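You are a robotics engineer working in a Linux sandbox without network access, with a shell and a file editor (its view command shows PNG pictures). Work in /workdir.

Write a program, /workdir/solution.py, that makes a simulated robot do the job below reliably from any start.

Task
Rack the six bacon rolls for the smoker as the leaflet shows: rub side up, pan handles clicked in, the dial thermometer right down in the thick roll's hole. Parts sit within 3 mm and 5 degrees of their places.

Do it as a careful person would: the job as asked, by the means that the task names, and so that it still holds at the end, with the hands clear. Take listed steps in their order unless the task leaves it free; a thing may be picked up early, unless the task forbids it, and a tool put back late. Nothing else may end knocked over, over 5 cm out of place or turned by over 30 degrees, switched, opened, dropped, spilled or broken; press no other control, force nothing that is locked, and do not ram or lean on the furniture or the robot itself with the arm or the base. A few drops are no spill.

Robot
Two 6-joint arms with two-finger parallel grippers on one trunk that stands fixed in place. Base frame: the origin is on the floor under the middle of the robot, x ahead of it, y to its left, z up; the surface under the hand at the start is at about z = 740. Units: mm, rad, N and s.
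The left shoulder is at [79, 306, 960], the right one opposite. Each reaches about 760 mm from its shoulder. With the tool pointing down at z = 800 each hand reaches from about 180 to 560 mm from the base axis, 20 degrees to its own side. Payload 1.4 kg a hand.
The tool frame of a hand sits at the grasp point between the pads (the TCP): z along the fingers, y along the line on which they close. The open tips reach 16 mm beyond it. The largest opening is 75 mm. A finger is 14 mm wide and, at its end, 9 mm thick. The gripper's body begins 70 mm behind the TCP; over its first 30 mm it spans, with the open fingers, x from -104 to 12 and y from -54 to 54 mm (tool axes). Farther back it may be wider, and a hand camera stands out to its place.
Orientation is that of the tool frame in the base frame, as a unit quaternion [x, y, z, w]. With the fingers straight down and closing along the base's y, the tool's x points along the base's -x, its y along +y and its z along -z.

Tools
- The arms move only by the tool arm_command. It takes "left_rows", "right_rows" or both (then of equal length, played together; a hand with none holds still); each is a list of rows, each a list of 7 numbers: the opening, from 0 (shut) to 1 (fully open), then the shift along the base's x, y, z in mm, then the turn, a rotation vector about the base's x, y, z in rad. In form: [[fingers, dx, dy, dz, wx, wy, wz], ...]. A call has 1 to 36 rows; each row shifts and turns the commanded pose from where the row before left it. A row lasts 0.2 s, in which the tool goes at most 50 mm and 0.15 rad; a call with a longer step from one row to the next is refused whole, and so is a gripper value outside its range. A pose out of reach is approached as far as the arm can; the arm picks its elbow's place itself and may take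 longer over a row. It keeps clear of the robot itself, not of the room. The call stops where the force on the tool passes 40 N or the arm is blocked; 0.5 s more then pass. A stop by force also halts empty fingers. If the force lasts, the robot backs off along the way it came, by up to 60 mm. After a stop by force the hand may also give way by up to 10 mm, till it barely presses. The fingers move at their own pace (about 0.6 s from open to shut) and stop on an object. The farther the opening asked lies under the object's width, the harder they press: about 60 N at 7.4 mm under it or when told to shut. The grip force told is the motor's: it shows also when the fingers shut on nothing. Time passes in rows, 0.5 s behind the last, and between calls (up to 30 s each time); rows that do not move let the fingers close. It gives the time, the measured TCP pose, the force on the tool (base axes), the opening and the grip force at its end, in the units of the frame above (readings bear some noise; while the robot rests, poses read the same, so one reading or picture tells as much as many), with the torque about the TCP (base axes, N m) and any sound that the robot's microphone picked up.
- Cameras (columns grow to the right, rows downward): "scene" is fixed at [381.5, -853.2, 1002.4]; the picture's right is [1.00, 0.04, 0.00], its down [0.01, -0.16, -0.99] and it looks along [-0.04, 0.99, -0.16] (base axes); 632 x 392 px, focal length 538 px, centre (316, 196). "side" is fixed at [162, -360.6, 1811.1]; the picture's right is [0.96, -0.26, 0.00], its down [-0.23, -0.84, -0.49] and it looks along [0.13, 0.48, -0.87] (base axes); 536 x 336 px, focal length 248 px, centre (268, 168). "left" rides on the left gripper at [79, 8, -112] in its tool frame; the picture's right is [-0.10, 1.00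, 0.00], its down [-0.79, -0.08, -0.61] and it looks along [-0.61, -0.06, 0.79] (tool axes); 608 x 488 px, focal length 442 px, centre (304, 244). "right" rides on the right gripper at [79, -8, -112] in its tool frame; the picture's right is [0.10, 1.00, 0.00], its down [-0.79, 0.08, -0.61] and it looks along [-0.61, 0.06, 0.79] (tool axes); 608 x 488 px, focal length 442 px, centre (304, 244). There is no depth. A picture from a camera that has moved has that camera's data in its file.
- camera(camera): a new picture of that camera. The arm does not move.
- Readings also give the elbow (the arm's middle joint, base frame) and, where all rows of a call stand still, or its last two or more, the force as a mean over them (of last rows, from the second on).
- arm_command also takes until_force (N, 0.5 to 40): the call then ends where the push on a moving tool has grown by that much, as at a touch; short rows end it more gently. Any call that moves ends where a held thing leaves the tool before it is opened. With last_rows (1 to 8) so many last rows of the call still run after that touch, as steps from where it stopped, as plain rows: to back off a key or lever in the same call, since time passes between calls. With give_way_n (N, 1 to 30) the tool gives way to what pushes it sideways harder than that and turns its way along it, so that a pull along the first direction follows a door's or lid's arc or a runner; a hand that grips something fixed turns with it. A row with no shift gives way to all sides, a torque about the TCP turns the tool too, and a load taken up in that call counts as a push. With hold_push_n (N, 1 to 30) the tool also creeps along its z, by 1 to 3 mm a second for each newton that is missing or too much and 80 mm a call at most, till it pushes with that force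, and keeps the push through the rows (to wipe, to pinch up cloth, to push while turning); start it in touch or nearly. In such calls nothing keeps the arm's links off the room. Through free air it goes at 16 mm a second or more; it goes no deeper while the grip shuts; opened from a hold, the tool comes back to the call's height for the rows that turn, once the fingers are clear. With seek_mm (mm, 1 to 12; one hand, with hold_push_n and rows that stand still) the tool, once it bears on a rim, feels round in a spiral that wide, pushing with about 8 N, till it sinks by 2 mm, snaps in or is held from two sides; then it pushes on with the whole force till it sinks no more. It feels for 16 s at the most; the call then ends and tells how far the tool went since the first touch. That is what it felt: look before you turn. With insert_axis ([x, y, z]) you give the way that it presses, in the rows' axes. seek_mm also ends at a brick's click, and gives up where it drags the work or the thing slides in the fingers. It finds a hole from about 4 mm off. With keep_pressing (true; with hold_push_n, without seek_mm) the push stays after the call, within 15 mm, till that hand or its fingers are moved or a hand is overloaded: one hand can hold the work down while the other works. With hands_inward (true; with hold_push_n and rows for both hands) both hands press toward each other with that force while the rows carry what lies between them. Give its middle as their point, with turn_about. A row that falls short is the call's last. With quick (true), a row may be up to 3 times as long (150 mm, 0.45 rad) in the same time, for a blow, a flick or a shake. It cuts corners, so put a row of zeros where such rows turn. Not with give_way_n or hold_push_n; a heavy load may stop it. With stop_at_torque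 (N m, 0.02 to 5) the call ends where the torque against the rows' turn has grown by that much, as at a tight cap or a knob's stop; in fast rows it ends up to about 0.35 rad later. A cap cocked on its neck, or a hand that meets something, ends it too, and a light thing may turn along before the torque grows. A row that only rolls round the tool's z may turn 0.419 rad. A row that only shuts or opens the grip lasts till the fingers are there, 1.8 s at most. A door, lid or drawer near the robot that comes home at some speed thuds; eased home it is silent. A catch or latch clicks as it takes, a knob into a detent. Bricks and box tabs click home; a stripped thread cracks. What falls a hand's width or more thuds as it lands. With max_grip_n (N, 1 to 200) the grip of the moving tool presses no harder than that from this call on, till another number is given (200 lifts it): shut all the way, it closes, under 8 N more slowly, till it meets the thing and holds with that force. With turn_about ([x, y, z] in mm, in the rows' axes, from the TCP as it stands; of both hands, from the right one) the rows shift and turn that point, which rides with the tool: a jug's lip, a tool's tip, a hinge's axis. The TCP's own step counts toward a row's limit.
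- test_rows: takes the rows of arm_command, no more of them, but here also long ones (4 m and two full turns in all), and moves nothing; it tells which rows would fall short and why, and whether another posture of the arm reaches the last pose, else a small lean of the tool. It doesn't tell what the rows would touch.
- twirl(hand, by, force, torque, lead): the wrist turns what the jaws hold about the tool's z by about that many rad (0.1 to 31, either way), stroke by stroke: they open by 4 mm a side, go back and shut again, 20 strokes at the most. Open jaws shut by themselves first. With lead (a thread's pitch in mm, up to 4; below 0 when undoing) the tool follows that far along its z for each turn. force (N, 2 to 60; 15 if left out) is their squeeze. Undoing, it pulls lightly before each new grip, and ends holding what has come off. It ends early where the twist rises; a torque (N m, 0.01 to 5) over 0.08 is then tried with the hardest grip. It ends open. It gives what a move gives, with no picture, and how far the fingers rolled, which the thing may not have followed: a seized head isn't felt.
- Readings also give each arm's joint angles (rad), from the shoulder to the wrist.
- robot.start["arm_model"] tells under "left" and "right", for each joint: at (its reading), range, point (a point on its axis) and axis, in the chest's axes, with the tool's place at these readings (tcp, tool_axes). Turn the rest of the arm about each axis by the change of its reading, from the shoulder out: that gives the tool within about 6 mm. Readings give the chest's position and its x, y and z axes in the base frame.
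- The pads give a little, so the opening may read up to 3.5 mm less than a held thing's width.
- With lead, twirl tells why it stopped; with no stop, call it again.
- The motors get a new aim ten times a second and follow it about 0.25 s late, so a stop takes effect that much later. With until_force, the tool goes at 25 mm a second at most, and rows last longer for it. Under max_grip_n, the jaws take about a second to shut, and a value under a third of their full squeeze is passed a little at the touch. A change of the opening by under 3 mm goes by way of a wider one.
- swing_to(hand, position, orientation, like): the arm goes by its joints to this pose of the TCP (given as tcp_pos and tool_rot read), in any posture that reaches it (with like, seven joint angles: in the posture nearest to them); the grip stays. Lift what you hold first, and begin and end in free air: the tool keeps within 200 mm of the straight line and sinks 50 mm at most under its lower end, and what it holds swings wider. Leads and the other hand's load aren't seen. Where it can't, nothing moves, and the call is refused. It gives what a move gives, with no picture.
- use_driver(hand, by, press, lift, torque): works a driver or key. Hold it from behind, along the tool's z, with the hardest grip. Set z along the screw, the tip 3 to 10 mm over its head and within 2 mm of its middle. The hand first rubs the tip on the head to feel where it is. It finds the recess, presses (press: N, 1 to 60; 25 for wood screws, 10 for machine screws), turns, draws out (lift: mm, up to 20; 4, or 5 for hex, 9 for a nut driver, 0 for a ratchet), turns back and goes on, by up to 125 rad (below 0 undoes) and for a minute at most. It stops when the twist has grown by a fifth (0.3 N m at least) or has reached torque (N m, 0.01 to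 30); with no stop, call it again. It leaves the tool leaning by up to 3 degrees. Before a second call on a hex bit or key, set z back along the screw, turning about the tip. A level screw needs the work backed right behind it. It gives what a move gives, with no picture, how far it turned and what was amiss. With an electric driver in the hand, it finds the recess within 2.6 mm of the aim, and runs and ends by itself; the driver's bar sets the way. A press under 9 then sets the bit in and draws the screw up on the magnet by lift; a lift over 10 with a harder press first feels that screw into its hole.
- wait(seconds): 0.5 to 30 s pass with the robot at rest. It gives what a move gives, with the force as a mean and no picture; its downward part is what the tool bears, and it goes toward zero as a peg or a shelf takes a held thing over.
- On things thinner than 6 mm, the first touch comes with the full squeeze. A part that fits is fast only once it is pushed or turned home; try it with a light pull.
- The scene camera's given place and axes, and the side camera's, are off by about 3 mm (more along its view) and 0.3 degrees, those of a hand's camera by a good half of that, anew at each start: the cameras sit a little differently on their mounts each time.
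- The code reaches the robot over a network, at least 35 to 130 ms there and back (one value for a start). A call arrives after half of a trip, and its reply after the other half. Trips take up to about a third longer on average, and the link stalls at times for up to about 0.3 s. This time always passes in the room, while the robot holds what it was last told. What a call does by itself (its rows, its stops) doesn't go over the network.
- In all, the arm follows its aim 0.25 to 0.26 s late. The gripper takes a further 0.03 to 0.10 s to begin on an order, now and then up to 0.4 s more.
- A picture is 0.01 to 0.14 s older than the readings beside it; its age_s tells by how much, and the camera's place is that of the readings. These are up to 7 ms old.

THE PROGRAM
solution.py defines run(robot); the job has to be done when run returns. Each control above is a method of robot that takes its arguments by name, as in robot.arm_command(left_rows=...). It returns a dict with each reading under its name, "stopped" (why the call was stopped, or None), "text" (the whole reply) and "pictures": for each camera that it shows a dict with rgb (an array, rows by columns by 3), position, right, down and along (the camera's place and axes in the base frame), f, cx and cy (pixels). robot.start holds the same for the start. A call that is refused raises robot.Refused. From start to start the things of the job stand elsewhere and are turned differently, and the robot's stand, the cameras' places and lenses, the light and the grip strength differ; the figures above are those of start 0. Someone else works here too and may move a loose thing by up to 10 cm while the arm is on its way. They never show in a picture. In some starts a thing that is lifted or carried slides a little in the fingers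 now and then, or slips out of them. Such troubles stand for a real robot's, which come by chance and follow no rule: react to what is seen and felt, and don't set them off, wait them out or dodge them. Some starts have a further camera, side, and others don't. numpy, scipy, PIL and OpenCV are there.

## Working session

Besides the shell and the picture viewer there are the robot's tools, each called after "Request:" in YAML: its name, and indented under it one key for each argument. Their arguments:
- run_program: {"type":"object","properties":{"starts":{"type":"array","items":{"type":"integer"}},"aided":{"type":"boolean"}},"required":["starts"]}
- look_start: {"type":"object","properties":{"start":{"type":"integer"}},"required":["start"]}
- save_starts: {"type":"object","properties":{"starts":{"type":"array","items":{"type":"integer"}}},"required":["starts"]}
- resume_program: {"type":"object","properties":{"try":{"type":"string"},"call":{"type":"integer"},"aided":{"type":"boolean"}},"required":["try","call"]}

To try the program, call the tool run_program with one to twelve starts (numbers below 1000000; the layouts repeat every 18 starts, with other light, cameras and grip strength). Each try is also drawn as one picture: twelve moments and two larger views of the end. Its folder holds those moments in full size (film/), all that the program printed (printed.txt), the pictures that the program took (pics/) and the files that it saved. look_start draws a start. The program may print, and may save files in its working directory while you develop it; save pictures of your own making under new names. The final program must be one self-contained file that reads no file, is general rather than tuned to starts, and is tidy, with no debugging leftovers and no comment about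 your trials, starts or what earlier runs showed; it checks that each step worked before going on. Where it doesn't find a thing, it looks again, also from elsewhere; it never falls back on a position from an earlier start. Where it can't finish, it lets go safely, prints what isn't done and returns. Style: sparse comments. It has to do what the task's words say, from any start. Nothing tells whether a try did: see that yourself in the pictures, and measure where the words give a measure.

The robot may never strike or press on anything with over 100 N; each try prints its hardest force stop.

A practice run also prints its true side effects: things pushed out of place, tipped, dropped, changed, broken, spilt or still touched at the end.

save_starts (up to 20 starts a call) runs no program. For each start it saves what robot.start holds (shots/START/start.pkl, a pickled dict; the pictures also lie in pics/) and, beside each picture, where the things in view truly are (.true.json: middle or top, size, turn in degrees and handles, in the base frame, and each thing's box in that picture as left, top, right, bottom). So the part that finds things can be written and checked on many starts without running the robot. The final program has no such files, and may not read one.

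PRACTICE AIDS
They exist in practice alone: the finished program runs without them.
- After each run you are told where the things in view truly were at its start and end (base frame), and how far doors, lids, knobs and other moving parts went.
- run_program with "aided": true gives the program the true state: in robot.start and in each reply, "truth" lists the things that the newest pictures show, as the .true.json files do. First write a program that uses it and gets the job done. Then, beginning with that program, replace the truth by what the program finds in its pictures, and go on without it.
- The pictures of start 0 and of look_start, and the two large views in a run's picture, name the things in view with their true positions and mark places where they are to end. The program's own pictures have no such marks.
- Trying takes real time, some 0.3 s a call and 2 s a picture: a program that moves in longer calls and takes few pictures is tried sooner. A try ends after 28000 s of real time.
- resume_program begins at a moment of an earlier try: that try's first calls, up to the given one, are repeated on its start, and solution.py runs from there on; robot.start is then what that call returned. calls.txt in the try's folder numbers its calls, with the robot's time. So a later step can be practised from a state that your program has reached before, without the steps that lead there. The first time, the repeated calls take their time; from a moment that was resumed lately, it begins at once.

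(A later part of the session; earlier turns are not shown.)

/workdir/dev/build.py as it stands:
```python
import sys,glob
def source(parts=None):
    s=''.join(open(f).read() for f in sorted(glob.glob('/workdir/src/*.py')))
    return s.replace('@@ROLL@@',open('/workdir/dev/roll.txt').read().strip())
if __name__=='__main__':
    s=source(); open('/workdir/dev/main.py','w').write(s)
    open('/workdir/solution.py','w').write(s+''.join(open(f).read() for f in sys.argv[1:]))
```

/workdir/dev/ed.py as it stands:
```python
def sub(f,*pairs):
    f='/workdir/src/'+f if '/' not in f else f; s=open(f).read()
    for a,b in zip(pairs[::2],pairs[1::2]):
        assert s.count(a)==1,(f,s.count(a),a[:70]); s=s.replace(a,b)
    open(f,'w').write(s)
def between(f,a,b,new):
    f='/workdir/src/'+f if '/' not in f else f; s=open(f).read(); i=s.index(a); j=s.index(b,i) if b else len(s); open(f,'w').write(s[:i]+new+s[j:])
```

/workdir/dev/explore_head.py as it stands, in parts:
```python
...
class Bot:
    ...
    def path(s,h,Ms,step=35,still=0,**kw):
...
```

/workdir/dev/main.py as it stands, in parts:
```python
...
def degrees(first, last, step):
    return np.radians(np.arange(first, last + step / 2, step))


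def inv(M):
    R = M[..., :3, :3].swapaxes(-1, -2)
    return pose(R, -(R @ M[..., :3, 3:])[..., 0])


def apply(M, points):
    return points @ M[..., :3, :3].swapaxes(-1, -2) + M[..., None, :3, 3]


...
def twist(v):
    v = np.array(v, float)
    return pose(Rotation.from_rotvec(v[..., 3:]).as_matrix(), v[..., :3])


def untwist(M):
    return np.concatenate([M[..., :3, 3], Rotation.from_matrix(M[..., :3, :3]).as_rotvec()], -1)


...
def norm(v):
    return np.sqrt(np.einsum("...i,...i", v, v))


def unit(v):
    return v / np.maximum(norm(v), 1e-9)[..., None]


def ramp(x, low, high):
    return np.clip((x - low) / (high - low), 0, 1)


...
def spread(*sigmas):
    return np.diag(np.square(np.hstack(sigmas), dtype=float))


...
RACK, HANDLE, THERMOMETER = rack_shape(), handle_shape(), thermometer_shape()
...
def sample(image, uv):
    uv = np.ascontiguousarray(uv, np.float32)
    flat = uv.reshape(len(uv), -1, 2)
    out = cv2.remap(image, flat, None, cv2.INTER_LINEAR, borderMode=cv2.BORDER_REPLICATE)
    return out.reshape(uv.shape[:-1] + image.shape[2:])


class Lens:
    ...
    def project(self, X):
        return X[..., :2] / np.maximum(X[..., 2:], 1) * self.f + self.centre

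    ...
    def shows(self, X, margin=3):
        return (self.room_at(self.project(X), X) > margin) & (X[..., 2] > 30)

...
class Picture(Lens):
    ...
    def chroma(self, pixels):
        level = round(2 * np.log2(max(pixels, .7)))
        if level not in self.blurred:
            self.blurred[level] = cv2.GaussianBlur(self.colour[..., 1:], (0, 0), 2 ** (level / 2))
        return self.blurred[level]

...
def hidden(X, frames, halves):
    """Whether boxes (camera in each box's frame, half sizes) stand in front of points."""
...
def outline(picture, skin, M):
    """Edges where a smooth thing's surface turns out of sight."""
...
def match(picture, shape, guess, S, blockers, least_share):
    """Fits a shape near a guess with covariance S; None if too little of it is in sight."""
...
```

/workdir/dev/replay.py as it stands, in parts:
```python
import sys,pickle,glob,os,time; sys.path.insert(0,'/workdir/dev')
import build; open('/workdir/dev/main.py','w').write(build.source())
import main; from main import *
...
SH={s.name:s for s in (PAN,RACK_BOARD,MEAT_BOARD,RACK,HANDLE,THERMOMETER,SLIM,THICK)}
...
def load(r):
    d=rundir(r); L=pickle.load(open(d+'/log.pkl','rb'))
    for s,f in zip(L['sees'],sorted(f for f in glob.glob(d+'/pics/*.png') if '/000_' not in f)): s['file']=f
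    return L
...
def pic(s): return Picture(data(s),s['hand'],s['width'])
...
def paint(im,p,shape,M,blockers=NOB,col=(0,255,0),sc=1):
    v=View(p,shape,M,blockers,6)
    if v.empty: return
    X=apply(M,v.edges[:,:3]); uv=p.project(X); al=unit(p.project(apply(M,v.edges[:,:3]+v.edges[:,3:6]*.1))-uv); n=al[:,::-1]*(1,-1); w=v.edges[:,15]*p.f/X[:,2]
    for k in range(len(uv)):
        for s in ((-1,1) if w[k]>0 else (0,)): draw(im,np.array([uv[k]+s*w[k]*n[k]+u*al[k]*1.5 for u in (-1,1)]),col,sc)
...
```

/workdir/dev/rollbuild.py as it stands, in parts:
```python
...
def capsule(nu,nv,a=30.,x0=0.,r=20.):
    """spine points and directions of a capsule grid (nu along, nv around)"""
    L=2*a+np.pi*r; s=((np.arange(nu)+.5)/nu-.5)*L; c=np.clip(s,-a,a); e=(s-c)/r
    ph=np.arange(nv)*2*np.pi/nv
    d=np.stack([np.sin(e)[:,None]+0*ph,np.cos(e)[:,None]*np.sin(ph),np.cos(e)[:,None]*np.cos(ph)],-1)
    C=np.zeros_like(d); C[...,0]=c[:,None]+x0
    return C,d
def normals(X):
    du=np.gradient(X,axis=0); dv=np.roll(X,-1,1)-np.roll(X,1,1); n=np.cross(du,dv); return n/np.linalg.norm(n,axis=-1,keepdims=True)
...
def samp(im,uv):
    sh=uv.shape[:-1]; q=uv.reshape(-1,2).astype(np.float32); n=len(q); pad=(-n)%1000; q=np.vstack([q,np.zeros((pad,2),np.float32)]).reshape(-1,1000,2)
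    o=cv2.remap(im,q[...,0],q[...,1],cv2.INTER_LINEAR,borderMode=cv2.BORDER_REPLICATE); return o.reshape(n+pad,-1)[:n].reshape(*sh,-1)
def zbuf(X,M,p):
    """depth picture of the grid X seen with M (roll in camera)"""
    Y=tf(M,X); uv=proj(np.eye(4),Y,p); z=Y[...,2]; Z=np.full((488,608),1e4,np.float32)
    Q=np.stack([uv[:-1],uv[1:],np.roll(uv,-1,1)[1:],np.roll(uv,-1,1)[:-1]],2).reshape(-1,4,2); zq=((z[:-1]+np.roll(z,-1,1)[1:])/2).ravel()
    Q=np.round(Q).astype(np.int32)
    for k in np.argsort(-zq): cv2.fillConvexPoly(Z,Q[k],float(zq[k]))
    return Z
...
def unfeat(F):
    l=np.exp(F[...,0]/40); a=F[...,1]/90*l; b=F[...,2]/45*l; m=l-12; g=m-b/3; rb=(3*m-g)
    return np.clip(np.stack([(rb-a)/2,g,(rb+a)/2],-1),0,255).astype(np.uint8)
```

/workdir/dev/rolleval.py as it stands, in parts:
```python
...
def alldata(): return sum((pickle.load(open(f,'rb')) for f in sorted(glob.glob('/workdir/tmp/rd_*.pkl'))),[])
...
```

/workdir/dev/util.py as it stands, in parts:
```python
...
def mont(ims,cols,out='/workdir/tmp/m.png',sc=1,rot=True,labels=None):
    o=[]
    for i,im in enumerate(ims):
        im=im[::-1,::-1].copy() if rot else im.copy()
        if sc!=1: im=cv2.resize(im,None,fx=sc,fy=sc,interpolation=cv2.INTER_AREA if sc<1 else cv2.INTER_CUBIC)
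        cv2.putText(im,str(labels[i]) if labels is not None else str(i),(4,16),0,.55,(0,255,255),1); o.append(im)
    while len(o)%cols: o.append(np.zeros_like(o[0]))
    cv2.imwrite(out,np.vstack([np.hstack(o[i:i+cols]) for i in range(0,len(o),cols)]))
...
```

View /workdir/start0/pics/000_scene.png

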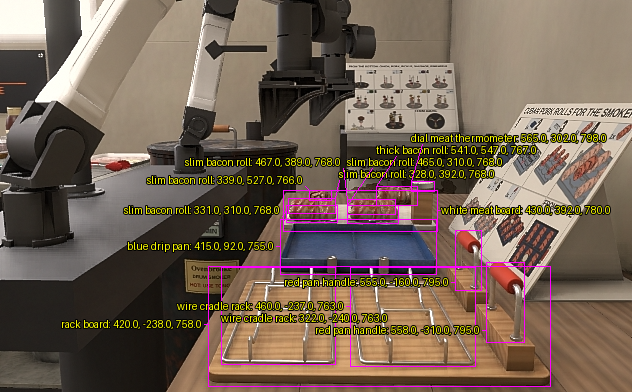

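```bash
cd /workdir && cat dev/rolldata.py dev/rolleval.py dev/rolltable.py dev/rollbuild.py dev/track.py tmp/plan1.py dev/util.py; ls runs; ls runs/017_start10*; du -sh runs
```

```text
"""samples of (picture, true roll pose in the camera)"""
import sys; sys.path.insert(0,'/workdir/dev')
from replay import *
def tpose(t,name): return shift(*t['centre'])@rz(np.radians(t['yaw']+90))@shift(z=-MID.get(name,0))
def collect(runs):
    out=[]
    for r in runs:
        L=load(r); pan=None; last={}
        for s in L['sees']:
            if not s['truth']: continue
            for t in s['truth']:
                if t['name']==NAMES['pan']: pan=tpose(t,'pan')
            w=restore(s['post']); h=s['hand']
            if pan is None or not w.all(PAN) or not w.sure_of(h): continue
            G=pan@inv(w.all(PAN)[0].pose)
            if G[0,0]<0: G=pan@rz(np.pi)@inv(w.all(PAN)[0].pose)
            C=G@w.camera(h)
            # camera from the pan and racks alone, at their true poses
            H=np.linalg.inv(spread([2.5]*3,[.01]*3)); g=np.zeros(6); p=None
            rolls=[(t,n) for t in s['truth'] for n in ('slim roll','thick roll') if t['name']==NAMES[n] and t['tilt']<=1 and any(m[0]==n and m[2] and m[2][1]>.62 and m[2][2]>.55 and norm((C@m[2][0])[:3,3]-t['centre'])<12 for m in s['matches'])]
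            rolls=[(t,n) for t,n in rolls if min([gap(inv(C)@tpose(t,n),M)[0] for M in last.get((n,tuple(t['centre'])),[])]+[99])>15]
            if not rolls: continue
            p=pic(s)
            for n,sig in (('pan',(.1,.001)),('rack',(.4,.004)),('meat board',(.4,.005))):
                for t in s['truth']:
                    if t['name']!=NAMES[n] or t['tilt']>0 or t['centre'][2]>(765 if n=='rack' else 790): continue
                    M=inv(C)@tpose(t,n)
                    if n=='rack' and t['centre'][2]<760: M=M@shift(z=757.5-t['centre'][2])
                    A=adjoint(inv(M)); own=[u for u in w.all(SH[n]) if norm((G@w.where(u))[:3,3]-t['centre'])<50]
                    m=match(p,SH[n],M,A@spread([2.5]*3,[.01]*3)@A.T,w.blockers(h,*own),.08)
                    if m and m.quality>.8:
                        R=m.covariance+spread(sig[0],sig[0],.2,.001,.001,sig[1]); W=np.linalg.inv(R); H+=A.T@W@A; g-=A.T@W@untwist(inv(M)@m.pose)
            Sc=np.linalg.inv(H); C=C@twist(Sc@g)
            for t,n in rolls:
                M=inv(C)@tpose(t,n); A=adjoint(inv(M)); last.setdefault((n,tuple(t['centre'])),[]).append(M)
                own=[u for u in w.all(SH[n]) if norm((G@w.where(u))[:3,3]-t['centre'])<20]
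                out.append(dict(run=r,n=s['n'],name=n,M=M,S=A@Sc@A.T+spread([.3]*3,.008,.008,.005),blockers=w.blockers(h,*own),file=s['file'],data=s['data'],hand=h,width=s['width'],held=any(u.holder for u in own),z=t['centre'][2]))
    return out
if __name__=='__main__':
    D=collect(sys.argv[2:]); pickle.dump(D,open(sys.argv[1],'wb')); print(len(D))
import sys; sys.path.insert(0,'/workdir/dev')
from replay import *
from multiprocessing import Pool
cv2.setNumThreads(1)
def one(d):
    m=match(pic(d),SH[d['name']],d['M'],spread([2]*3,[.03]*3),d['blockers'],.3)
    if m is None: return np.full(15,np.nan)
    v=untwist(inv(d['M'])@m.pose); eye=inv(d['M'])[:3,3]; u=unit(eye); dep=v[:3]@u
    return np.r_[v[:3]-dep*u,np.degrees(v[3:]),100*dep/norm(eye),m.quality,eye,np.sqrt(u@d['S'][:3,:3]@u),d['held'],d['name']=='thick roll',m.share]
def alldata(): return sum((pickle.load(open(f,'rb')) for f in sorted(glob.glob('/workdir/tmp/rd_*.pkl'))),[])
if __name__=='__main__':
    D=alldata()
    with Pool(2) as p: E=np.array(p.map(one,D))
    np.save('/workdir/tmp/re.npy',E); E=E[E[:,11]<1.3]; dist=norm(E[:,8:11]); az=np.degrees(np.arctan2(E[:,9],E[:,8]))
    print('lateral xyz, rot xyz, depth %, quality: median / mad')
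    for k,sel in dict(all=dist>0,held=E[:,12]>0,near=(dist<200)&(E[:,12]==0),far=dist>=200,open=abs(az)>135,side=abs(abs(az)-90)<45,closed=abs(az)<45,thick=E[:,13]>0).items():
        e=E[sel,:8]; print(f'{k:7s}{sel.sum():4d}',np.median(e,0).round(2),(1.48*np.median(abs(e-np.median(e,0)),0)).round(2))
from rollbuild import *
def table(rho,Tx,b,nu=40,nv=32):
    w=np.clip(b/.5,0,1)[...,None]; C=Tx[...,1:]; fill=gs(C*w,8)/(gs(w,8)+1e-9); mean=np.array([35,6.]); k=np.clip(gs(w,6)*3,0,1); C=C*w+(1-w)*(fill*k+mean*(1-k))
    A=np.dstack([gs(rho,.5),gs(C,.7)]); n,m=rho.shape
    u=(np.arange(nu)+.5)*n/nu-.5; v=np.arange(nv)*m/nv; U,V=np.meshgrid(u,v,indexing='ij')
    A=np.stack([map_coordinates(np.c_[A[...,c],A[:,:1,c]],[U,V],order=1,mode='nearest') for c in range(3)],1)
    Q=np.clip(np.round(np.stack([(A[:,0]-10)/.3,A[:,1]/1.6,(A[:,2]+12)/.7],1)),0,74).astype(int)
    open('/workdir/dev/roll.txt','w').write('\n'.join(' '.join(''.join(chr(48+c) for c in part) for part in row) for row in Q).replace('\\','~'))
if __name__=='__main__':
    rho,Tx,b,x,_=pickle.load(open('/workdir/tmp/roll1.pkl','rb')); C,d=capsule(80,72); rho=rho-.7*d[...,1]
    med=gs(rho,3); rho=np.where((rho<med-2.5)&(np.arange(80)[:,None]>55),med,rho); table(rho,Tx,b)
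from util import *
from scipy.ndimage import gaussian_filter, map_coordinates, distance_transform_edt
import scipy.sparse as sp, scipy.sparse.linalg as spl
def capsule(nu,nv,a=30.,x0=0.,r=20.):
    """spine points and directions of a capsule grid (nu along, nv around)"""
    L=2*a+np.pi*r; s=((np.arange(nu)+.5)/nu-.5)*L; c=np.clip(s,-a,a); e=(s-c)/r
    ph=np.arange(nv)*2*np.pi/nv
    d=np.stack([np.sin(e)[:,None]+0*ph,np.cos(e)[:,None]*np.sin(ph),np.cos(e)[:,None]*np.cos(ph)],-1)
    C=np.zeros_like(d); C[...,0]=c[:,None]+x0
    return C,d
def normals(X):
    du=np.gradient(X,axis=0); dv=np.roll(X,-1,1)-np.roll(X,1,1); n=np.cross(du,dv); return n/np.linalg.norm(n,axis=-1,keepdims=True)
def fingers(h,w,p):
    m=np.zeros((488,608),np.uint8); o=[]
    for s in(-1,1):
        P=np.array([(7,0,16),(-7,0,16),(7,4,16),(-7,4,16),(-50,0,-30),(9,24,-50),(10,0,-70),(10,24,-70),(-104,0,-52),(-104,17,-52),(-104,0,-70)],float); P[:,1]=s*(P[:,1]+w/2); o.append(P)
    o.append(np.array([(x,y,z) for x in(-104,12) for y in(-62,62) for z in(-67,-100)]))
    for P in o: cv2.fillConvexPoly(m,cv2.convexHull(proj(CAM[h],P,p).astype(np.int32)),1)
    return cv2.dilate(m,np.ones((15,15),np.uint8))>0
def feat(rgb):
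    x=rgb.astype(np.float32); l=x.mean(2)+12
    return np.dstack([np.log(l)*40,(x[...,0]-x[...,2])/l*90,(x[...,0]+x[...,2]-2*x[...,1])/l*45]).astype(np.float32)
def samp(im,uv):
    sh=uv.shape[:-1]; q=uv.reshape(-1,2).astype(np.float32); n=len(q); pad=(-n)%1000; q=np.vstack([q,np.zeros((pad,2),np.float32)]).reshape(-1,1000,2)
    o=cv2.remap(im,q[...,0],q[...,1],cv2.INTER_LINEAR,borderMode=cv2.BORDER_REPLICATE); return o.reshape(n+pad,-1)[:n].reshape(*sh,-1)
def zbuf(X,M,p):
    """depth picture of the grid X seen with M (roll in camera)"""
    Y=tf(M,X); uv=proj(np.eye(4),Y,p); z=Y[...,2]; Z=np.full((488,608),1e4,np.float32)
    Q=np.stack([uv[:-1],uv[1:],np.roll(uv,-1,1)[1:],np.roll(uv,-1,1)[:-1]],2).reshape(-1,4,2); zq=((z[:-1]+np.roll(z,-1,1)[1:])/2).ravel()
    Q=np.round(Q).astype(np.int32)
    for k in np.argsort(-zq): cv2.fillConvexPoly(Z,Q[k],float(zq[k]))
    return Z
def seen(X,v):
    p=v['p']; Xs=X*v['s']; Z=zbuf(Xs,v['M'],p); Y=tf(v['M'],Xs); uv=proj(np.eye(4),Y,p); n=normals(Xs)@v['M'][:3,:3].T
    c=-(n*Y).sum(-1)/np.linalg.norm(Y,axis=-1); ok=(samp(cv2.erode(Z,np.ones((3,3))),uv)[...,0]>Y[...,2]-4)&(samp(v['bad'],uv)[...,0]<.1)&(samp(cv2.dilate(Z,np.ones((5,5))),uv)[...,0]<5e3)
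    return uv,np.clip(c,0,1)*ok
def gs(A,s): return gaussian_filter(A,(s,s)+(0,)*(A.ndim-2),mode=['nearest','wrap']+['nearest']*(A.ndim-2))
def texture(X,V,key='F'):
    a=0;b=0
    for v in V:
        uv,w=seen(X,v); f=samp(v[key],uv); v['w']=w; v['f']=f; w=w[...,None]**2; a=a+w*(f-v.get('o',0)); b=b+w
    Tx=a/(b+1e-6)
    if key=='F':
        for v in V: w=v['w'][...,None]**2; v['o']=(w*(v['f']-Tx)).sum((0,1))/w.sum()
        om=np.mean([v['o'] for v in V],0)
        for v in V: v['o']=v['o']-om
    return Tx,b[...,0]
def refine(X,V,scale=False):
    Tx,b=texture(X,V,'H'); o=[]
    for v in V:
        ok=(v['w']>.3)&(b>1); P=X[ok]; t=Tx[ok]; w=v['w'][ok]
        for _ in range(4):
            g=lambda M:samp(v['H'],proj(np.eye(4),tf(M,P*v['s']),v['p'])); f=g(v['M']); st=np.array([.2,.2,.2,.004,.004,.004])
            J=np.stack([(g(v['M']@se3(e))-g(v['M']@se3(-e)))/2 for e in np.diag(st)],-1).reshape(-1,6); r=(t-f); W=(w[:,None]/(1+(r/3)**2)).ravel()
            H=J.T@(J*W[:,None])/9/10; d=np.linalg.solve(H+np.eye(6)*.5,J.T@(W*r.ravel())/9/10-.5*vec(inv(v['M0'])@v['M'])/st); v['M']=v['M']@se3(d*st)
        o.append(vecd(inv(v['M0'])@v['M']))
    return np.array(o)
def sweep(C,d,rho,V,span,sm):
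    X=C+d*rho[...,None]; R=gs(rho,1.5)[...,None]+np.arange(-span,span+.01,.4); P=C[:,:,None]+d[:,:,None]*R[...,None]
    s0=0;s1=0;s2=0;out=0
    for v in V:
        _,w=seen(C+d*gs(rho,1)[...,None],v); uv=proj(np.eye(4),tf(v['M'],P*v['s']),v['p']); f=samp(v['H'],uv); w=(w**1.5)[...,None,None]
        s0=s0+w; s1=s1+w*f; s2=s2+w*f*f; out=out+samp(v['out'],uv)[...,0]
    var=((s2-s1*s1/(s0+1e-6))/(s0+1e-3)).sum(-1); conf=np.clip(s0[...,0]/2,0,1)
    cost=gs(np.log(var+3)*conf,sm)+gs(np.minimum(out,6),.6)*.25+.002*(R-gs(rho,3)[...,None])**2
    k=np.exp(-(cost-cost.min(-1,keepdims=True))/.01); return (k*R).sum(-1)/k.sum(-1),conf[...,0]
def mkview(p,M,s,blue=True):
    F=feat(p['rgb']); bad=fingers(p['cam'],p['r'][p['cam']+'_gripper_width'],p); bad[[0,1,-2,-1]]=1; bad[:,[0,1,-2,-1]]=1
    px=442/np.linalg.norm(M[:3,3]); fg=(F[...,1]>5)|bad
    H=(cv2.GaussianBlur(F,(0,0),.5*px)-cv2.GaussianBlur(F*fg[...,None],(0,0),5*px)/(cv2.GaussianBlur(fg.astype(np.float32),(0,0),5*px)[...,None]+1e-3))*np.float32((.6,.6,1.6))
    bl=(cv2.GaussianBlur(F[...,1],(0,0),.7)<-12)&~bad; bl=cv2.morphologyEx(bl.astype(np.uint8),cv2.MORPH_OPEN,np.ones((9,9)))>0
    return dict(p=p,M=M,M0=M.copy(),s=np.array(s),F=cv2.GaussianBlur(F,(0,0),.5*px),H=np.clip(H,-15,15),bad=bad.astype(np.float32),out=(distance_transform_edt(bl)/px).astype(np.float32)*blue)
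def unfeat(F):
    l=np.exp(F[...,0]/40); a=F[...,1]/90*l; b=F[...,2]/45*l; m=l-12; g=m-b/3; rb=(3*m-g)
    return np.clip(np.stack([(rb-a)/2,g,(rb+a)/2],-1),0,255).astype(np.uint8)
"""true offsets of the things in the pan, whenever they change while not held"""
import sys; sys.path.insert(0,'/workdir/dev')
from replay import *
def offs(truth,pan):
    o={}
    for t in truth:
        for sl in SLOTS:
            if NAMES[sl.shape.name]!=t['name'] or sl.shape is THERMOMETER: continue
            e=np.array(t['centre'])-pan-sl.offset[:3,3]-(0,0,MID.get(sl.shape.name,0))
            if norm(e[:2])<25 and abs(e[2])<1.6:
                per=180 if sl.shape.two_way else 360; o[sl.name]=(round(e[0],1),round(e[1],1),(t['yaw']+90+per/2)%per-per/2,t['tilt'])
    return o
if __name__=='__main__':
  for r in sys.argv[1:]:
    L=pickle.load(open(rundir(r)+'/log.pkl','rb')); last={}; out=[]
    for s in L['sees']:
        for t in s['truth'] or []:
            if t['name']==NAMES['pan']: pan=np.r_[t['centre'][:2],740]
        if 'pan' not in dir(): continue
        held=[h for n,M,h,l in s['post']['things'] if h]
        for k,v in offs(s['truth'],pan).items():
            if k not in last or abs(np.subtract(v,last[k])).max()>1.1:
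                out.append(f"#{s['n']} {''.join(w[0] for w in k.split())}({v[0]:.0f},{v[1]:.0f};{v[2]:.0f}"+(f"/{v[3]}" if v[3]>2 else '')+")"); last[k]=v
    print(r,' '.join(out))
import sys; sys.path.insert(0,'/workdir/dev')
from replay import *
from layouts import layout
def truepose(t,name):
    M=shift(*t['centre'])@rz(np.radians(t['yaw']+90))
    if name in('slim roll','thick roll') and t['tilt']>3: M=M@rx(np.radians(t['tilt'])*sgn)
    if name=='thermometer' and t['tilt']>30: M=shift(*t['centre'])@ry(np.radians(t['tilt']))
    return M@shift(z=-MID.get(name,0))
def make(s):
    o=layout(s); j=Job.__new__(Job); j.world=w=World(); j.done={}; j.tries=Counter()
    for n,sh in SH.items():
        for t in o.get(NAMES[n],[]): w.add(sh).pose=truepose(t,n)
    if not w.all(RACK_BOARD): w.add(RACK_BOARD).pose=shift(*(np.mean([t.pose[:2,3] for t in w.all(RACK)],0)+(29,0)),740)
    w.fences.append((np.array([[100, 0, 150, 100, 380, 150, 0]], float),shift(*j.pan.pose[:2, 3], TABLE) @ shift(200) @ ry(.45)))
    return j
sgn=1
if __name__=='__main__':
  for s in map(int,sys.argv[1:]):
    j=make(s); w=j.world; out=[]; t0=time.time()
    def pick(t,h,g,wd): w.joints[h]=w.joints_for(h,t.pose@g); w.hand_over(t,h); t.width=wd-2; j.h=h
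    j.pick=pick
    for slot in SLOTS:
        for k in range(5):
            try: j.take_for(slot)
            except Stuck: out.append('STUCK'); t=[t for t in w.all(slot.shape) if t not in j.done.values()][0]; t.pose=j.targets(slot)[0].pose(); break
            t=w.held(j.h); c,p=j.plan(t,slot,Plan.put); t.holder=None; t.pose=p.pose(); out.append(f'{j.h[0]}{c:.0f}'+('' if p.final else '>'))
            if p.final: break
        j.done[slot]=t
    print(s,' '.join(out),f'{time.time()-t0:.0f}s')
import sys,pickle,cv2,numpy as np
sys.path.insert(0,'/workdir/dev')
from kin0 import *
np.set_printoptions(precision=2,suppress=True,linewidth=170)
def camT(p):
    R=np.c_[p['right'],p['down'],p['along']]; u,_,v=np.linalg.svd(R); return T(u@v,p['position'])
def proj(C,X,p):
    Y=(np.asarray(X,float)-C[:3,3])@C[:3,:3]
    return Y[...,:2]/np.maximum(Y[...,2:],1)*p['f']+(p['cx']-.5,p['cy']-.5)
def tf(M,X): return np.asarray(X,float)@M[:3,:3].T+M[:3,3]
def rect(x,y,z): return np.array([[-x,-y,z],[x,-y,z],[x,y,z],[-x,y,z],[-x,-y,z]],float)
def draw(im,uv,col=(0,255,0),sc=1):
    cv2.polylines(im,[np.round(np.clip((uv+.5)*sc-.5,-1e4,1e4)*16).astype(np.int32)],False,col,1,cv2.LINE_AA,4)
def bgr(p,sc=1):
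    im=np.ascontiguousarray(p['rgb'][...,::-1])
    return im if sc==1 else cv2.resize(im,None,fx=sc,fy=sc,interpolation=cv2.INTER_CUBIC)
def mont(ims,cols,out='/workdir/tmp/m.png',sc=1,rot=True,labels=None):
    o=[]
    for i,im in enumerate(ims):
        im=im[::-1,::-1].copy() if rot else im.copy()
        if sc!=1: im=cv2.resize(im,None,fx=sc,fy=sc,interpolation=cv2.INTER_AREA if sc<1 else cv2.INTER_CUBIC)
        cv2.putText(im,str(labels[i]) if labels is not None else str(i),(4,16),0,.55,(0,255,255),1); o.append(im)
    while len(o)%cols: o.append(np.zeros_like(o[0]))
    cv2.imwrite(out,np.vstack([np.hstack(o[i:i+cols]) for i in range(0,len(o),cols)]))
def se3(v): return T(Rot.from_rotvec(v[3:]).as_matrix(),v[:3])
def vec(M): return np.r_[M[:3,3],Rot.from_matrix(M[:3,:3]).as_rotvec()]
def vecd(M): return np.r_[M[:3,3],np.degrees(Rot.from_matrix(M[:3,:3]).as_rotvec())]
002_start4
003_start0
005_start4
006_start3
007_start3
008_start13
008_start15
009_start0
009_start12
009_start3
010_start0
010_start12
010_start16
010_start3
011_start4
012_start4
013_start4
014_start4
015_start4
016_start13
016_start2
016_start3
016_start7
017_start10
017_start13
017_start17
017_start2
017_start3
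017_start7
calls.txt
film
film.png
log.pkl
notes.txt
pics
printed.txt
solution.py
1.2G	runs
```

```bash
cd /workdir && time python dev/rolleval.py && python - <<'E'
import sys; sys.path.insert(0,'dev')
from rolleval import *
D=alldata(); E=np.load('tmp/re.npy'); ims=[]; lab=[]
idx=[i for i in range(len(D)) if D[i]['held'] and E[i,11]<1.3]
idx=sorted(idx,key=lambda i:-abs(E[i,6]))
for i in idx[:3]+idx[40:43]:
    d=D[i]; p=pic(d); im=cv2.imread(d['file']); paint(im,p,SH[d['name']],d['M'],d['blockers']); ims.append(im[60:420,100:520]); lab.append(f"{d['run']} {d['n']} {E[i,6]:.1f}")
mont(ims,3,labels=lab)
E
```

```text
lateral xyz, rot xyz, depth %, quality: median / mad
all     605 [ 0.08 -0.47  0.2  -0.2  -0.    0.24  0.74  0.81] [0.53 0.88 0.36 1.4  1.08 0.82 0.77 0.04]
held    114 [ 0.25 -0.69  0.26 -0.5  -0.1   0.16  1.05  0.79] [0.39 0.49 0.34 0.86 0.88 0.42 0.91 0.02]
near    101 [ 0.08 -0.71  0.25 -0.8   0.08  0.12  1.11  0.83] [0.51 0.61 0.27 1.33 0.94 0.68 0.68 0.02]
far     390 [ 0.01 -0.24  0.16  0.17  0.02  0.34  0.58  0.82] [0.55 1.   0.39 1.41 1.13 0.99 0.69 0.03]
open    451 [ 0.1  -0.59  0.19 -0.31 -0.01  0.25  0.65  0.82] [0.48 0.84 0.34 1.3  1.   0.69 0.76 0.04]
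side    145 [-0.05 -0.17  0.25  0.22  0.19  0.27  0.95  0.81] [0.72 0.92 0.41 1.72 1.51 1.42 0.76 0.04]
closed    9 [ 0.27  0.3  -0.08  0.59 -0.34 -0.1   0.89  0.74] [0.56 0.4  0.25 1.14 1.06 0.43 1.13 0.03]
thick    49 [ 0.28 -0.08  0.13 -0.06 -0.09  0.4   1.27  0.81] [0.45 0.75 0.22 0.9  0.84 0.68 0.77 0.05]
real	2m4.265s
user	3m57.430s
sys	0m7.750s
```

View /workdir/tmp/m.png

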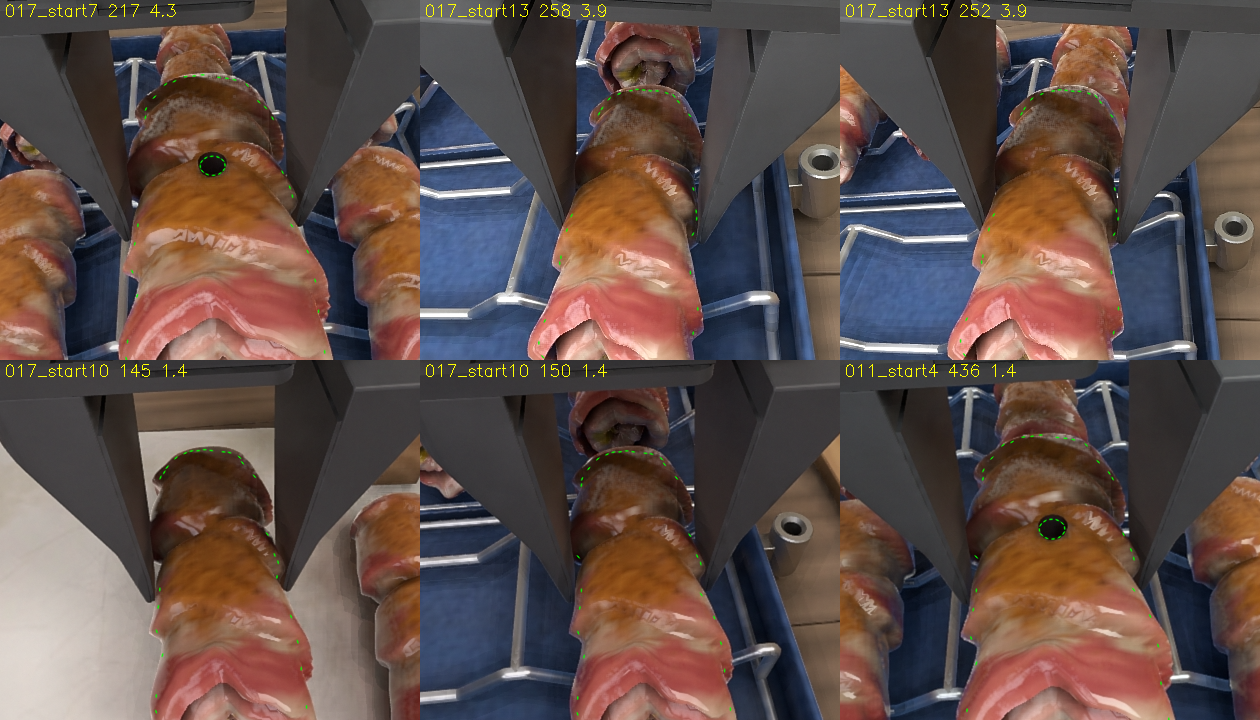

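```bash
cd /workdir && cp dev/roll.txt tmp/roll_v1.txt && cat > dev/rollfit.py <<'E'
"""refits radii and texture of the roll from views with true poses"""
import sys; sys.path.insert(0,'/workdir/dev')
from replay import *
from rolleval import alldata
from rollbuild import capsule,gs,normals,zbuf,samp
from multiprocessing import Pool
import copy
cv2.setNumThreads(1)
N,Mm=40,32
C,D_=capsule(N,Mm); SC={'slim roll':np.ones(3),'thick roll':np.array((1.058,1.275,1.275))}
def read(f='/workdir/dev/roll.txt'):
    Q=np.array([[[ord(c)-48 for c in p] for p in r.split()] for r in open(f).read().replace('~','\\').splitlines()]); return 10+.3*Q[:,0],np.dstack([1.6*Q[:,1],.7*Q[:,2]-12])
def write(rho,T):
    Q=np.clip(np.round(np.stack([(rho-10)/.3,T[...,0]/1.6,(T[...,1]+12)/.7],1)),0,74).astype(int)
    open('/workdir/dev/roll.txt','w').write('\n'.join(' '.join(''.join(chr(48+c) for c in part) for part in row) for row in Q).replace('\\','~'))
def shape(name,rho,T):
    s=copy.copy(SH[name]); P=(C+D_*rho[...,None])*SC[name]; s.skin=np.dstack([P,normals(P),T]).reshape(-1,8); return s
def one(a):
    d,rho,T=a; sh=shape(d['name'],rho,T); p=pic(d); M=d['M']
    m=match(p,sh,M,d['S']+spread([.4]*3,[.01]*3),d['blockers'],.3)
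    if m is None or m.quality<.66: return None
    W=np.linalg.inv(m.covariance); v=np.linalg.solve(W+np.linalg.inv(d['S']),W@untwist(inv(M)@m.pose)); raw=untwist(inv(M)@m.pose); M=M@twist(v-d.get('mean',0))
    px=p.f/norm(M[:3,3]); eye=inv(M)[:3,3]
    # texture and how it moves with the radius
    P=sh.skin[:,:3]; X=apply(M,P); Z=zbuf(P.reshape(N,Mm,3),M,dict(f=p.f,cx=p.centre[0]+.5,cy=p.centre[1]+.5)); uv=p.project(X)
    slant=(unit(eye-P)*sh.skin[:,3:6]).sum(1); ok=p.shows(X,2*px)&~hidden(X,*d['blockers'])&(samp(Z,uv)[:,0]>X[:,2]-4)
    im=p.chroma(1.3*px); f=samp(im,uv); dirs=D_.reshape(-1,3)*SC[d['name']]
    g=(samp(im,p.project(apply(M,P+.7*dirs)))-samp(im,p.project(apply(M,P-.7*dirs))))/1.4
    w=ok*ramp(slant,.25,.7)*min(px/2.5,1)
    # outline
    e=outline(p,sh.skin,M); X=apply(M,e[:,:3]); e=e[p.shows(X,4*px)&~hidden(X,*d['blockers'])]; out=[]
    if len(e)>3:
        idx=norm(e[:,None,:3]-P).argmin(1); n=unit(np.cross(unit(e[:,:3]-eye),e[:,3:6])); n*=np.sign((n*sh.skin[idx,3:6]).sum(1))[:,None]
        t=np.arange(-5,5.01,.2); L=p.project(apply(M,(e[:,None,:3]+t[:,None]*n[:,None]).reshape(-1,3))).reshape(len(e),-1,2); c=sample(p.colour,L)
        meat=np.maximum(ramp(c[...,1],15,45),ramp(c[...,2],3,9)); s=-gaussian_filter1d(meat,2,axis=1,order=1)*np.exp(-.5*(t/3)**2); k=s.argmax(1)
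        good=(meat[:,-5:].mean(1)<.1)&(meat[:,:12].mean(1)>.5)&(k>3)&(k<len(t)-4)
        out=[(i,t[kk],(nn*dirs[i]).sum(),min(px/2.5,1)) for i,kk,nn in zip(idx[good],k[good],n[good])]
    return v,w,f,g,out,raw
if __name__=='__main__':
    D=[d for d in alldata() if np.sqrt(np.trace(d['S'][:3,:3]))<2.2]; rng=np.random.default_rng(0); az=np.array([np.degrees(np.arctan2(*inv(d['M'])[1::-1,3])) for d in D]); dist=np.array([norm(d['M'][:3,3]) for d in D])
    D=[d for d,a,r in zip(D,az,dist) if r<230 or (abs(a)<140 and r<400) or (r<330 and rng.random()<.2)]; print(len(D))
    rho,T=read(sys.argv[1]); rho0=rho.copy(); T0=T.copy()
    for it in range(int(sys.argv[2])):
        with Pool(2) as pool: R=[r for r in pool.map(one,[(d,rho,T) for d in D]) if r]
        V=np.array([r[0] for r in R]); mean=np.median(V,0)
        for d in D: d['mean']=mean
        w,f,g=(np.array([r[k] for r in R]) for k in (1,2,3)); w=w[...,None]**2
        for _ in range(2):
            off=(w*(f-T.reshape(-1,2))).sum(1,keepdims=True)/(w.sum(1,keepdims=True)+1e-6); off-=np.median(off,0); r=f-off-T.reshape(-1,2)
            ww=w/(1+(r/(14,4))**2); T=T+((ww*r).sum(0)/(ww.sum(0)+.5)).reshape(N,Mm,2)
        r=f-off-T.reshape(-1,2); gc=g-(ww*g).sum(0)/(ww.sum(0)+1e-6); ww=ww/np.square((9,2.5)); Hp=(ww*gc*gc).sum((0,2))*.3; gp=-(ww*gc*r).sum((0,2))*.3
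        O=np.array([o for r in R for o in r[4]]); i=O[:,0].astype(int); wo=O[:,3]/(1+(O[:,1]/1.5)**2)/.6**2*.3
        Ho=np.bincount(i,wo*O[:,2]**2,N*Mm); go=np.bincount(i,wo*O[:,2]*O[:,1],N*Mm)
        import scipy.sparse as sp,scipy.sparse.linalg as spl
        I=np.arange(N*Mm).reshape(N,Mm); a=np.r_[I[:-1].ravel(),I.ravel()]; b=np.r_[I[1:].ravel(),np.roll(I,1,1).ravel()]; G=sp.coo_matrix((np.r_[np.ones(len(a)),-np.ones(len(a))],(np.r_[np.arange(len(a)),np.arange(len(a))],np.r_[a,b]))).tocsr(); Lp=G.T@G*1.5+sp.eye(N*Mm)*.03
        dr=spl.spsolve((sp.diags(Hp+Ho)+Lp).tocsc(),gp+go-Lp@(rho-rho0).ravel()); rho=rho+dr.reshape(N,Mm)
        print(it,len(R),'mean',mean[:3],np.degrees(mean[3:]),'outline',len(O),np.median(O[:,1]).round(2),np.median(abs(O[:,1])).round(2),'dr',dr.std().round(2),(rho-rho0).mean().round(2),'tex',np.sqrt((w*r*r).sum((0,1))/w.sum()),flush=True)
    pickle.dump((rho,T,w.sum(0).reshape(N,Mm)),open('/workdir/tmp/roll2.pkl','wb')); write(rho,T)
E
time python dev/rollfit.py tmp/roll_v1.txt 5
```

```text
435
0 429 mean [ 0.06 -0.23  0.12] [ 0.05 -0.04  0.04] outline 4111 1.0 1.2 dr 0.43 0.19 tex [8.98 1.7 ]
1 435 mean [ 0.02 -0.18  0.14] [ 0.   -0.02  0.01] outline 4206 0.6 0.8 dr 0.29 0.31 tex [9.17 1.67]
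2 435 mean [-0.03 -0.03  0.11] [-0.02  0.03 -0.01] outline 4226 0.4 0.6 dr 0.21 0.37 tex [8.91 1.67]
3 435 mean [-0.07  0.05  0.09] [-0.03  0.02 -0.02] outline 4255 0.2 0.6 dr 0.13 0.42 tex [8.6  1.65]
4 435 mean [-0.06  0.03  0.09] [-0.02  0.01 -0.02] outline 4265 0.2 0.6 dr 0.12 0.44 tex [8.4  1.63]
real	3m39.177s
user	7m2.297s
sys	0m7.054s
```

```bash
cd /workdir && time python dev/rolleval.py && python - <<'E'
import sys; sys.path.insert(0,'dev')
from rolleval import *
from rollbuild import unfeat
E=np.load('tmp/re.npy'); h=E[(E[:,11]<1.3)&(E[:,12]>0)]; print(np.sort(h[:,6]).round(1)[[0,1,2,3,-5,-4,-3,-2,-1]], np.sort(norm(h[:,:3]))[-8:])
rho,T,w=pickle.load(open('tmp/roll2.pkl','rb'))
r=lambda A:cv2.resize(np.roll(A,16,1),None,fx=9,fy=9,interpolation=cv2.INTER_NEAREST)
mont([r(unfeat(np.dstack([0*rho+190,T]))),r(cv2.applyColorMap(np.uint8(np.clip((rho-12)*15,0,255)),cv2.COLORMAP_JET)),r(cv2.applyColorMap(np.uint8(np.clip(np.log(w+1)*50,0,255)),cv2.COLORMAP_JET))],3,rot=False)
E
```

```text
lateral xyz, rot xyz, depth %, quality: median / mad
all     605 [-0.02 -0.04  0.05  0.01  0.21  0.    0.52  0.89] [0.43 0.58 0.3  1.06 0.73 0.57 0.64 0.04]
held    114 [0.12 0.04 0.11 0.27 0.36 0.01 0.92 0.93] [0.32 0.46 0.27 0.85 0.53 0.49 0.53 0.01]
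near    101 [-0.01 -0.11  0.11 -0.33  0.09 -0.03  0.7   0.91] [0.43 0.54 0.27 0.74 0.7  0.46 0.5  0.02]
far     390 [-0.09 -0.05  0.01 -0.07  0.17  0.01  0.38  0.88] [0.44 0.62 0.31 1.19 0.8  0.65 0.61 0.03]
open    451 [-0.02 -0.01  0.06  0.04  0.23  0.02  0.53  0.9 ] [0.42 0.58 0.28 0.96 0.73 0.51 0.7  0.03]
side    145 [-0.01 -0.09  0.06 -0.41  0.12 -0.17  0.51  0.87] [0.47 0.52 0.34 1.59 0.78 0.78 0.5  0.04]
closed    9 [-0.02  0.29 -0.01 -0.11  0.29  0.22  0.17  0.77] [0.61 0.58 0.28 0.78 0.43 0.4  1.11 0.04]
thick    49 [ 0.15  0.31  0.02  0.32 -0.37  0.17  0.43  0.9 ] [0.35 0.47 0.25 0.89 0.63 0.49 0.47 0.02]
[-1.2 -0.4 -0.3  0.   1.8  1.8  2.   2.   2. ] [1.11 1.13 1.16 1.22 1.24 1.29 1.31 1.69]
real	2m2.011s
user	3m55.514s
sys	0m5.258s
```

```bash
cd /workdir && ls runs/*/log.pkl; (N=handle,thermometer python dev/rolldata.py tmp/hd_a.pkl 015_start4 017_start10 017_start3 017_start2 & N=handle,thermometer python dev/rolldata.py tmp/hd_b.pkl 017_start13 017_start7 017_start17 011_start4; wait)
python - <<'E'
import sys; sys.path.insert(0,'/workdir/dev')
from replay import *
D=sum((pickle.load(open(f,'rb')) for f in sorted(glob.glob('/workdir/tmp/hd_*.pkl'))),[])
print(Counter((d['name'],d['held'],bool(norm(d['M'][:3,3])<220),bool(np.sqrt(np.trace(d['S'][:3,:3]))<2.2)) for d in D))
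H=[d for d in D if d['name']=='handle' and norm(d['M'][:3,3])<220 and np.sqrt(np.trace(d['S'][:3,:3]))<2.2]
ims=[];lab=[]
for d in H[::max(len(H)//6,1)][:6]:
    p=pic(d); im=cv2.imread(d['file']); paint(im,p,HANDLE,d['M'],d['blockers']); ims.append(im[40:400,94:514]); lab.append(f"{d['run']} {d['n']}")
mont(ims,3,labels=lab)
E
```

```text
runs/009_start0/log.pkl
runs/009_start12/log.pkl
runs/009_start3/log.pkl
runs/010_start0/log.pkl
runs/010_start12/log.pkl
runs/010_start16/log.pkl
runs/010_start3/log.pkl
runs/011_start4/log.pkl
runs/015_start4/log.pkl
runs/016_start13/log.pkl
runs/016_start2/log.pkl
runs/016_start3/log.pkl
runs/016_start7/log.pkl
runs/017_start10/log.pkl
runs/017_start13/log.pkl
runs/017_start17/log.pkl
runs/017_start2/log.pkl
runs/017_start3/log.pkl
runs/017_start7/log.pkl
97
Counter({('handle', False, False, True): 36, ('handle', True, True, True): 12, ('handle', False, False, False): 11, ('thermometer', False, False, True): 9, ('thermometer', False, True, True): 8, ('thermometer', True, True, False): 5, ('handle', True, True, False): 5, ('handle', False, True, False): 4, ('thermometer', True, True, True): 3, ('handle', False, True, True): 2, ('thermometer', False, False, False): 1, ('thermometer', False, True, False): 1})Traceback (most recent call last):
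  File "/workdir/dev/rolldata.py", line 3, in <module>
    from replay import *
  File "/workdir/dev/replay.py", line 5, in <module>
    np.set_printoptions(precision=2,suppress=True,linewidth=200)
    ^^
NameError: name 'np' is not defined
```

```bash
cd /workdir && python - <<'E'
import sys; sys.path.insert(0,'dev')
from ed import *
sub('dev/replay.py',"import build; open('/workdir/dev/main.py','w').write(build.source())","import build; open(f'/workdir/tmp/_m{os.getpid()}','w').write(build.source()); os.replace(f'/workdir/tmp/_m{os.getpid()}','/workdir/dev/main.py')")
E
N=handle,thermometer python dev/rolldata.py tmp/hd_a.pkl 015_start4 017_start10 017_start3 017_start2
```

```text
71
```

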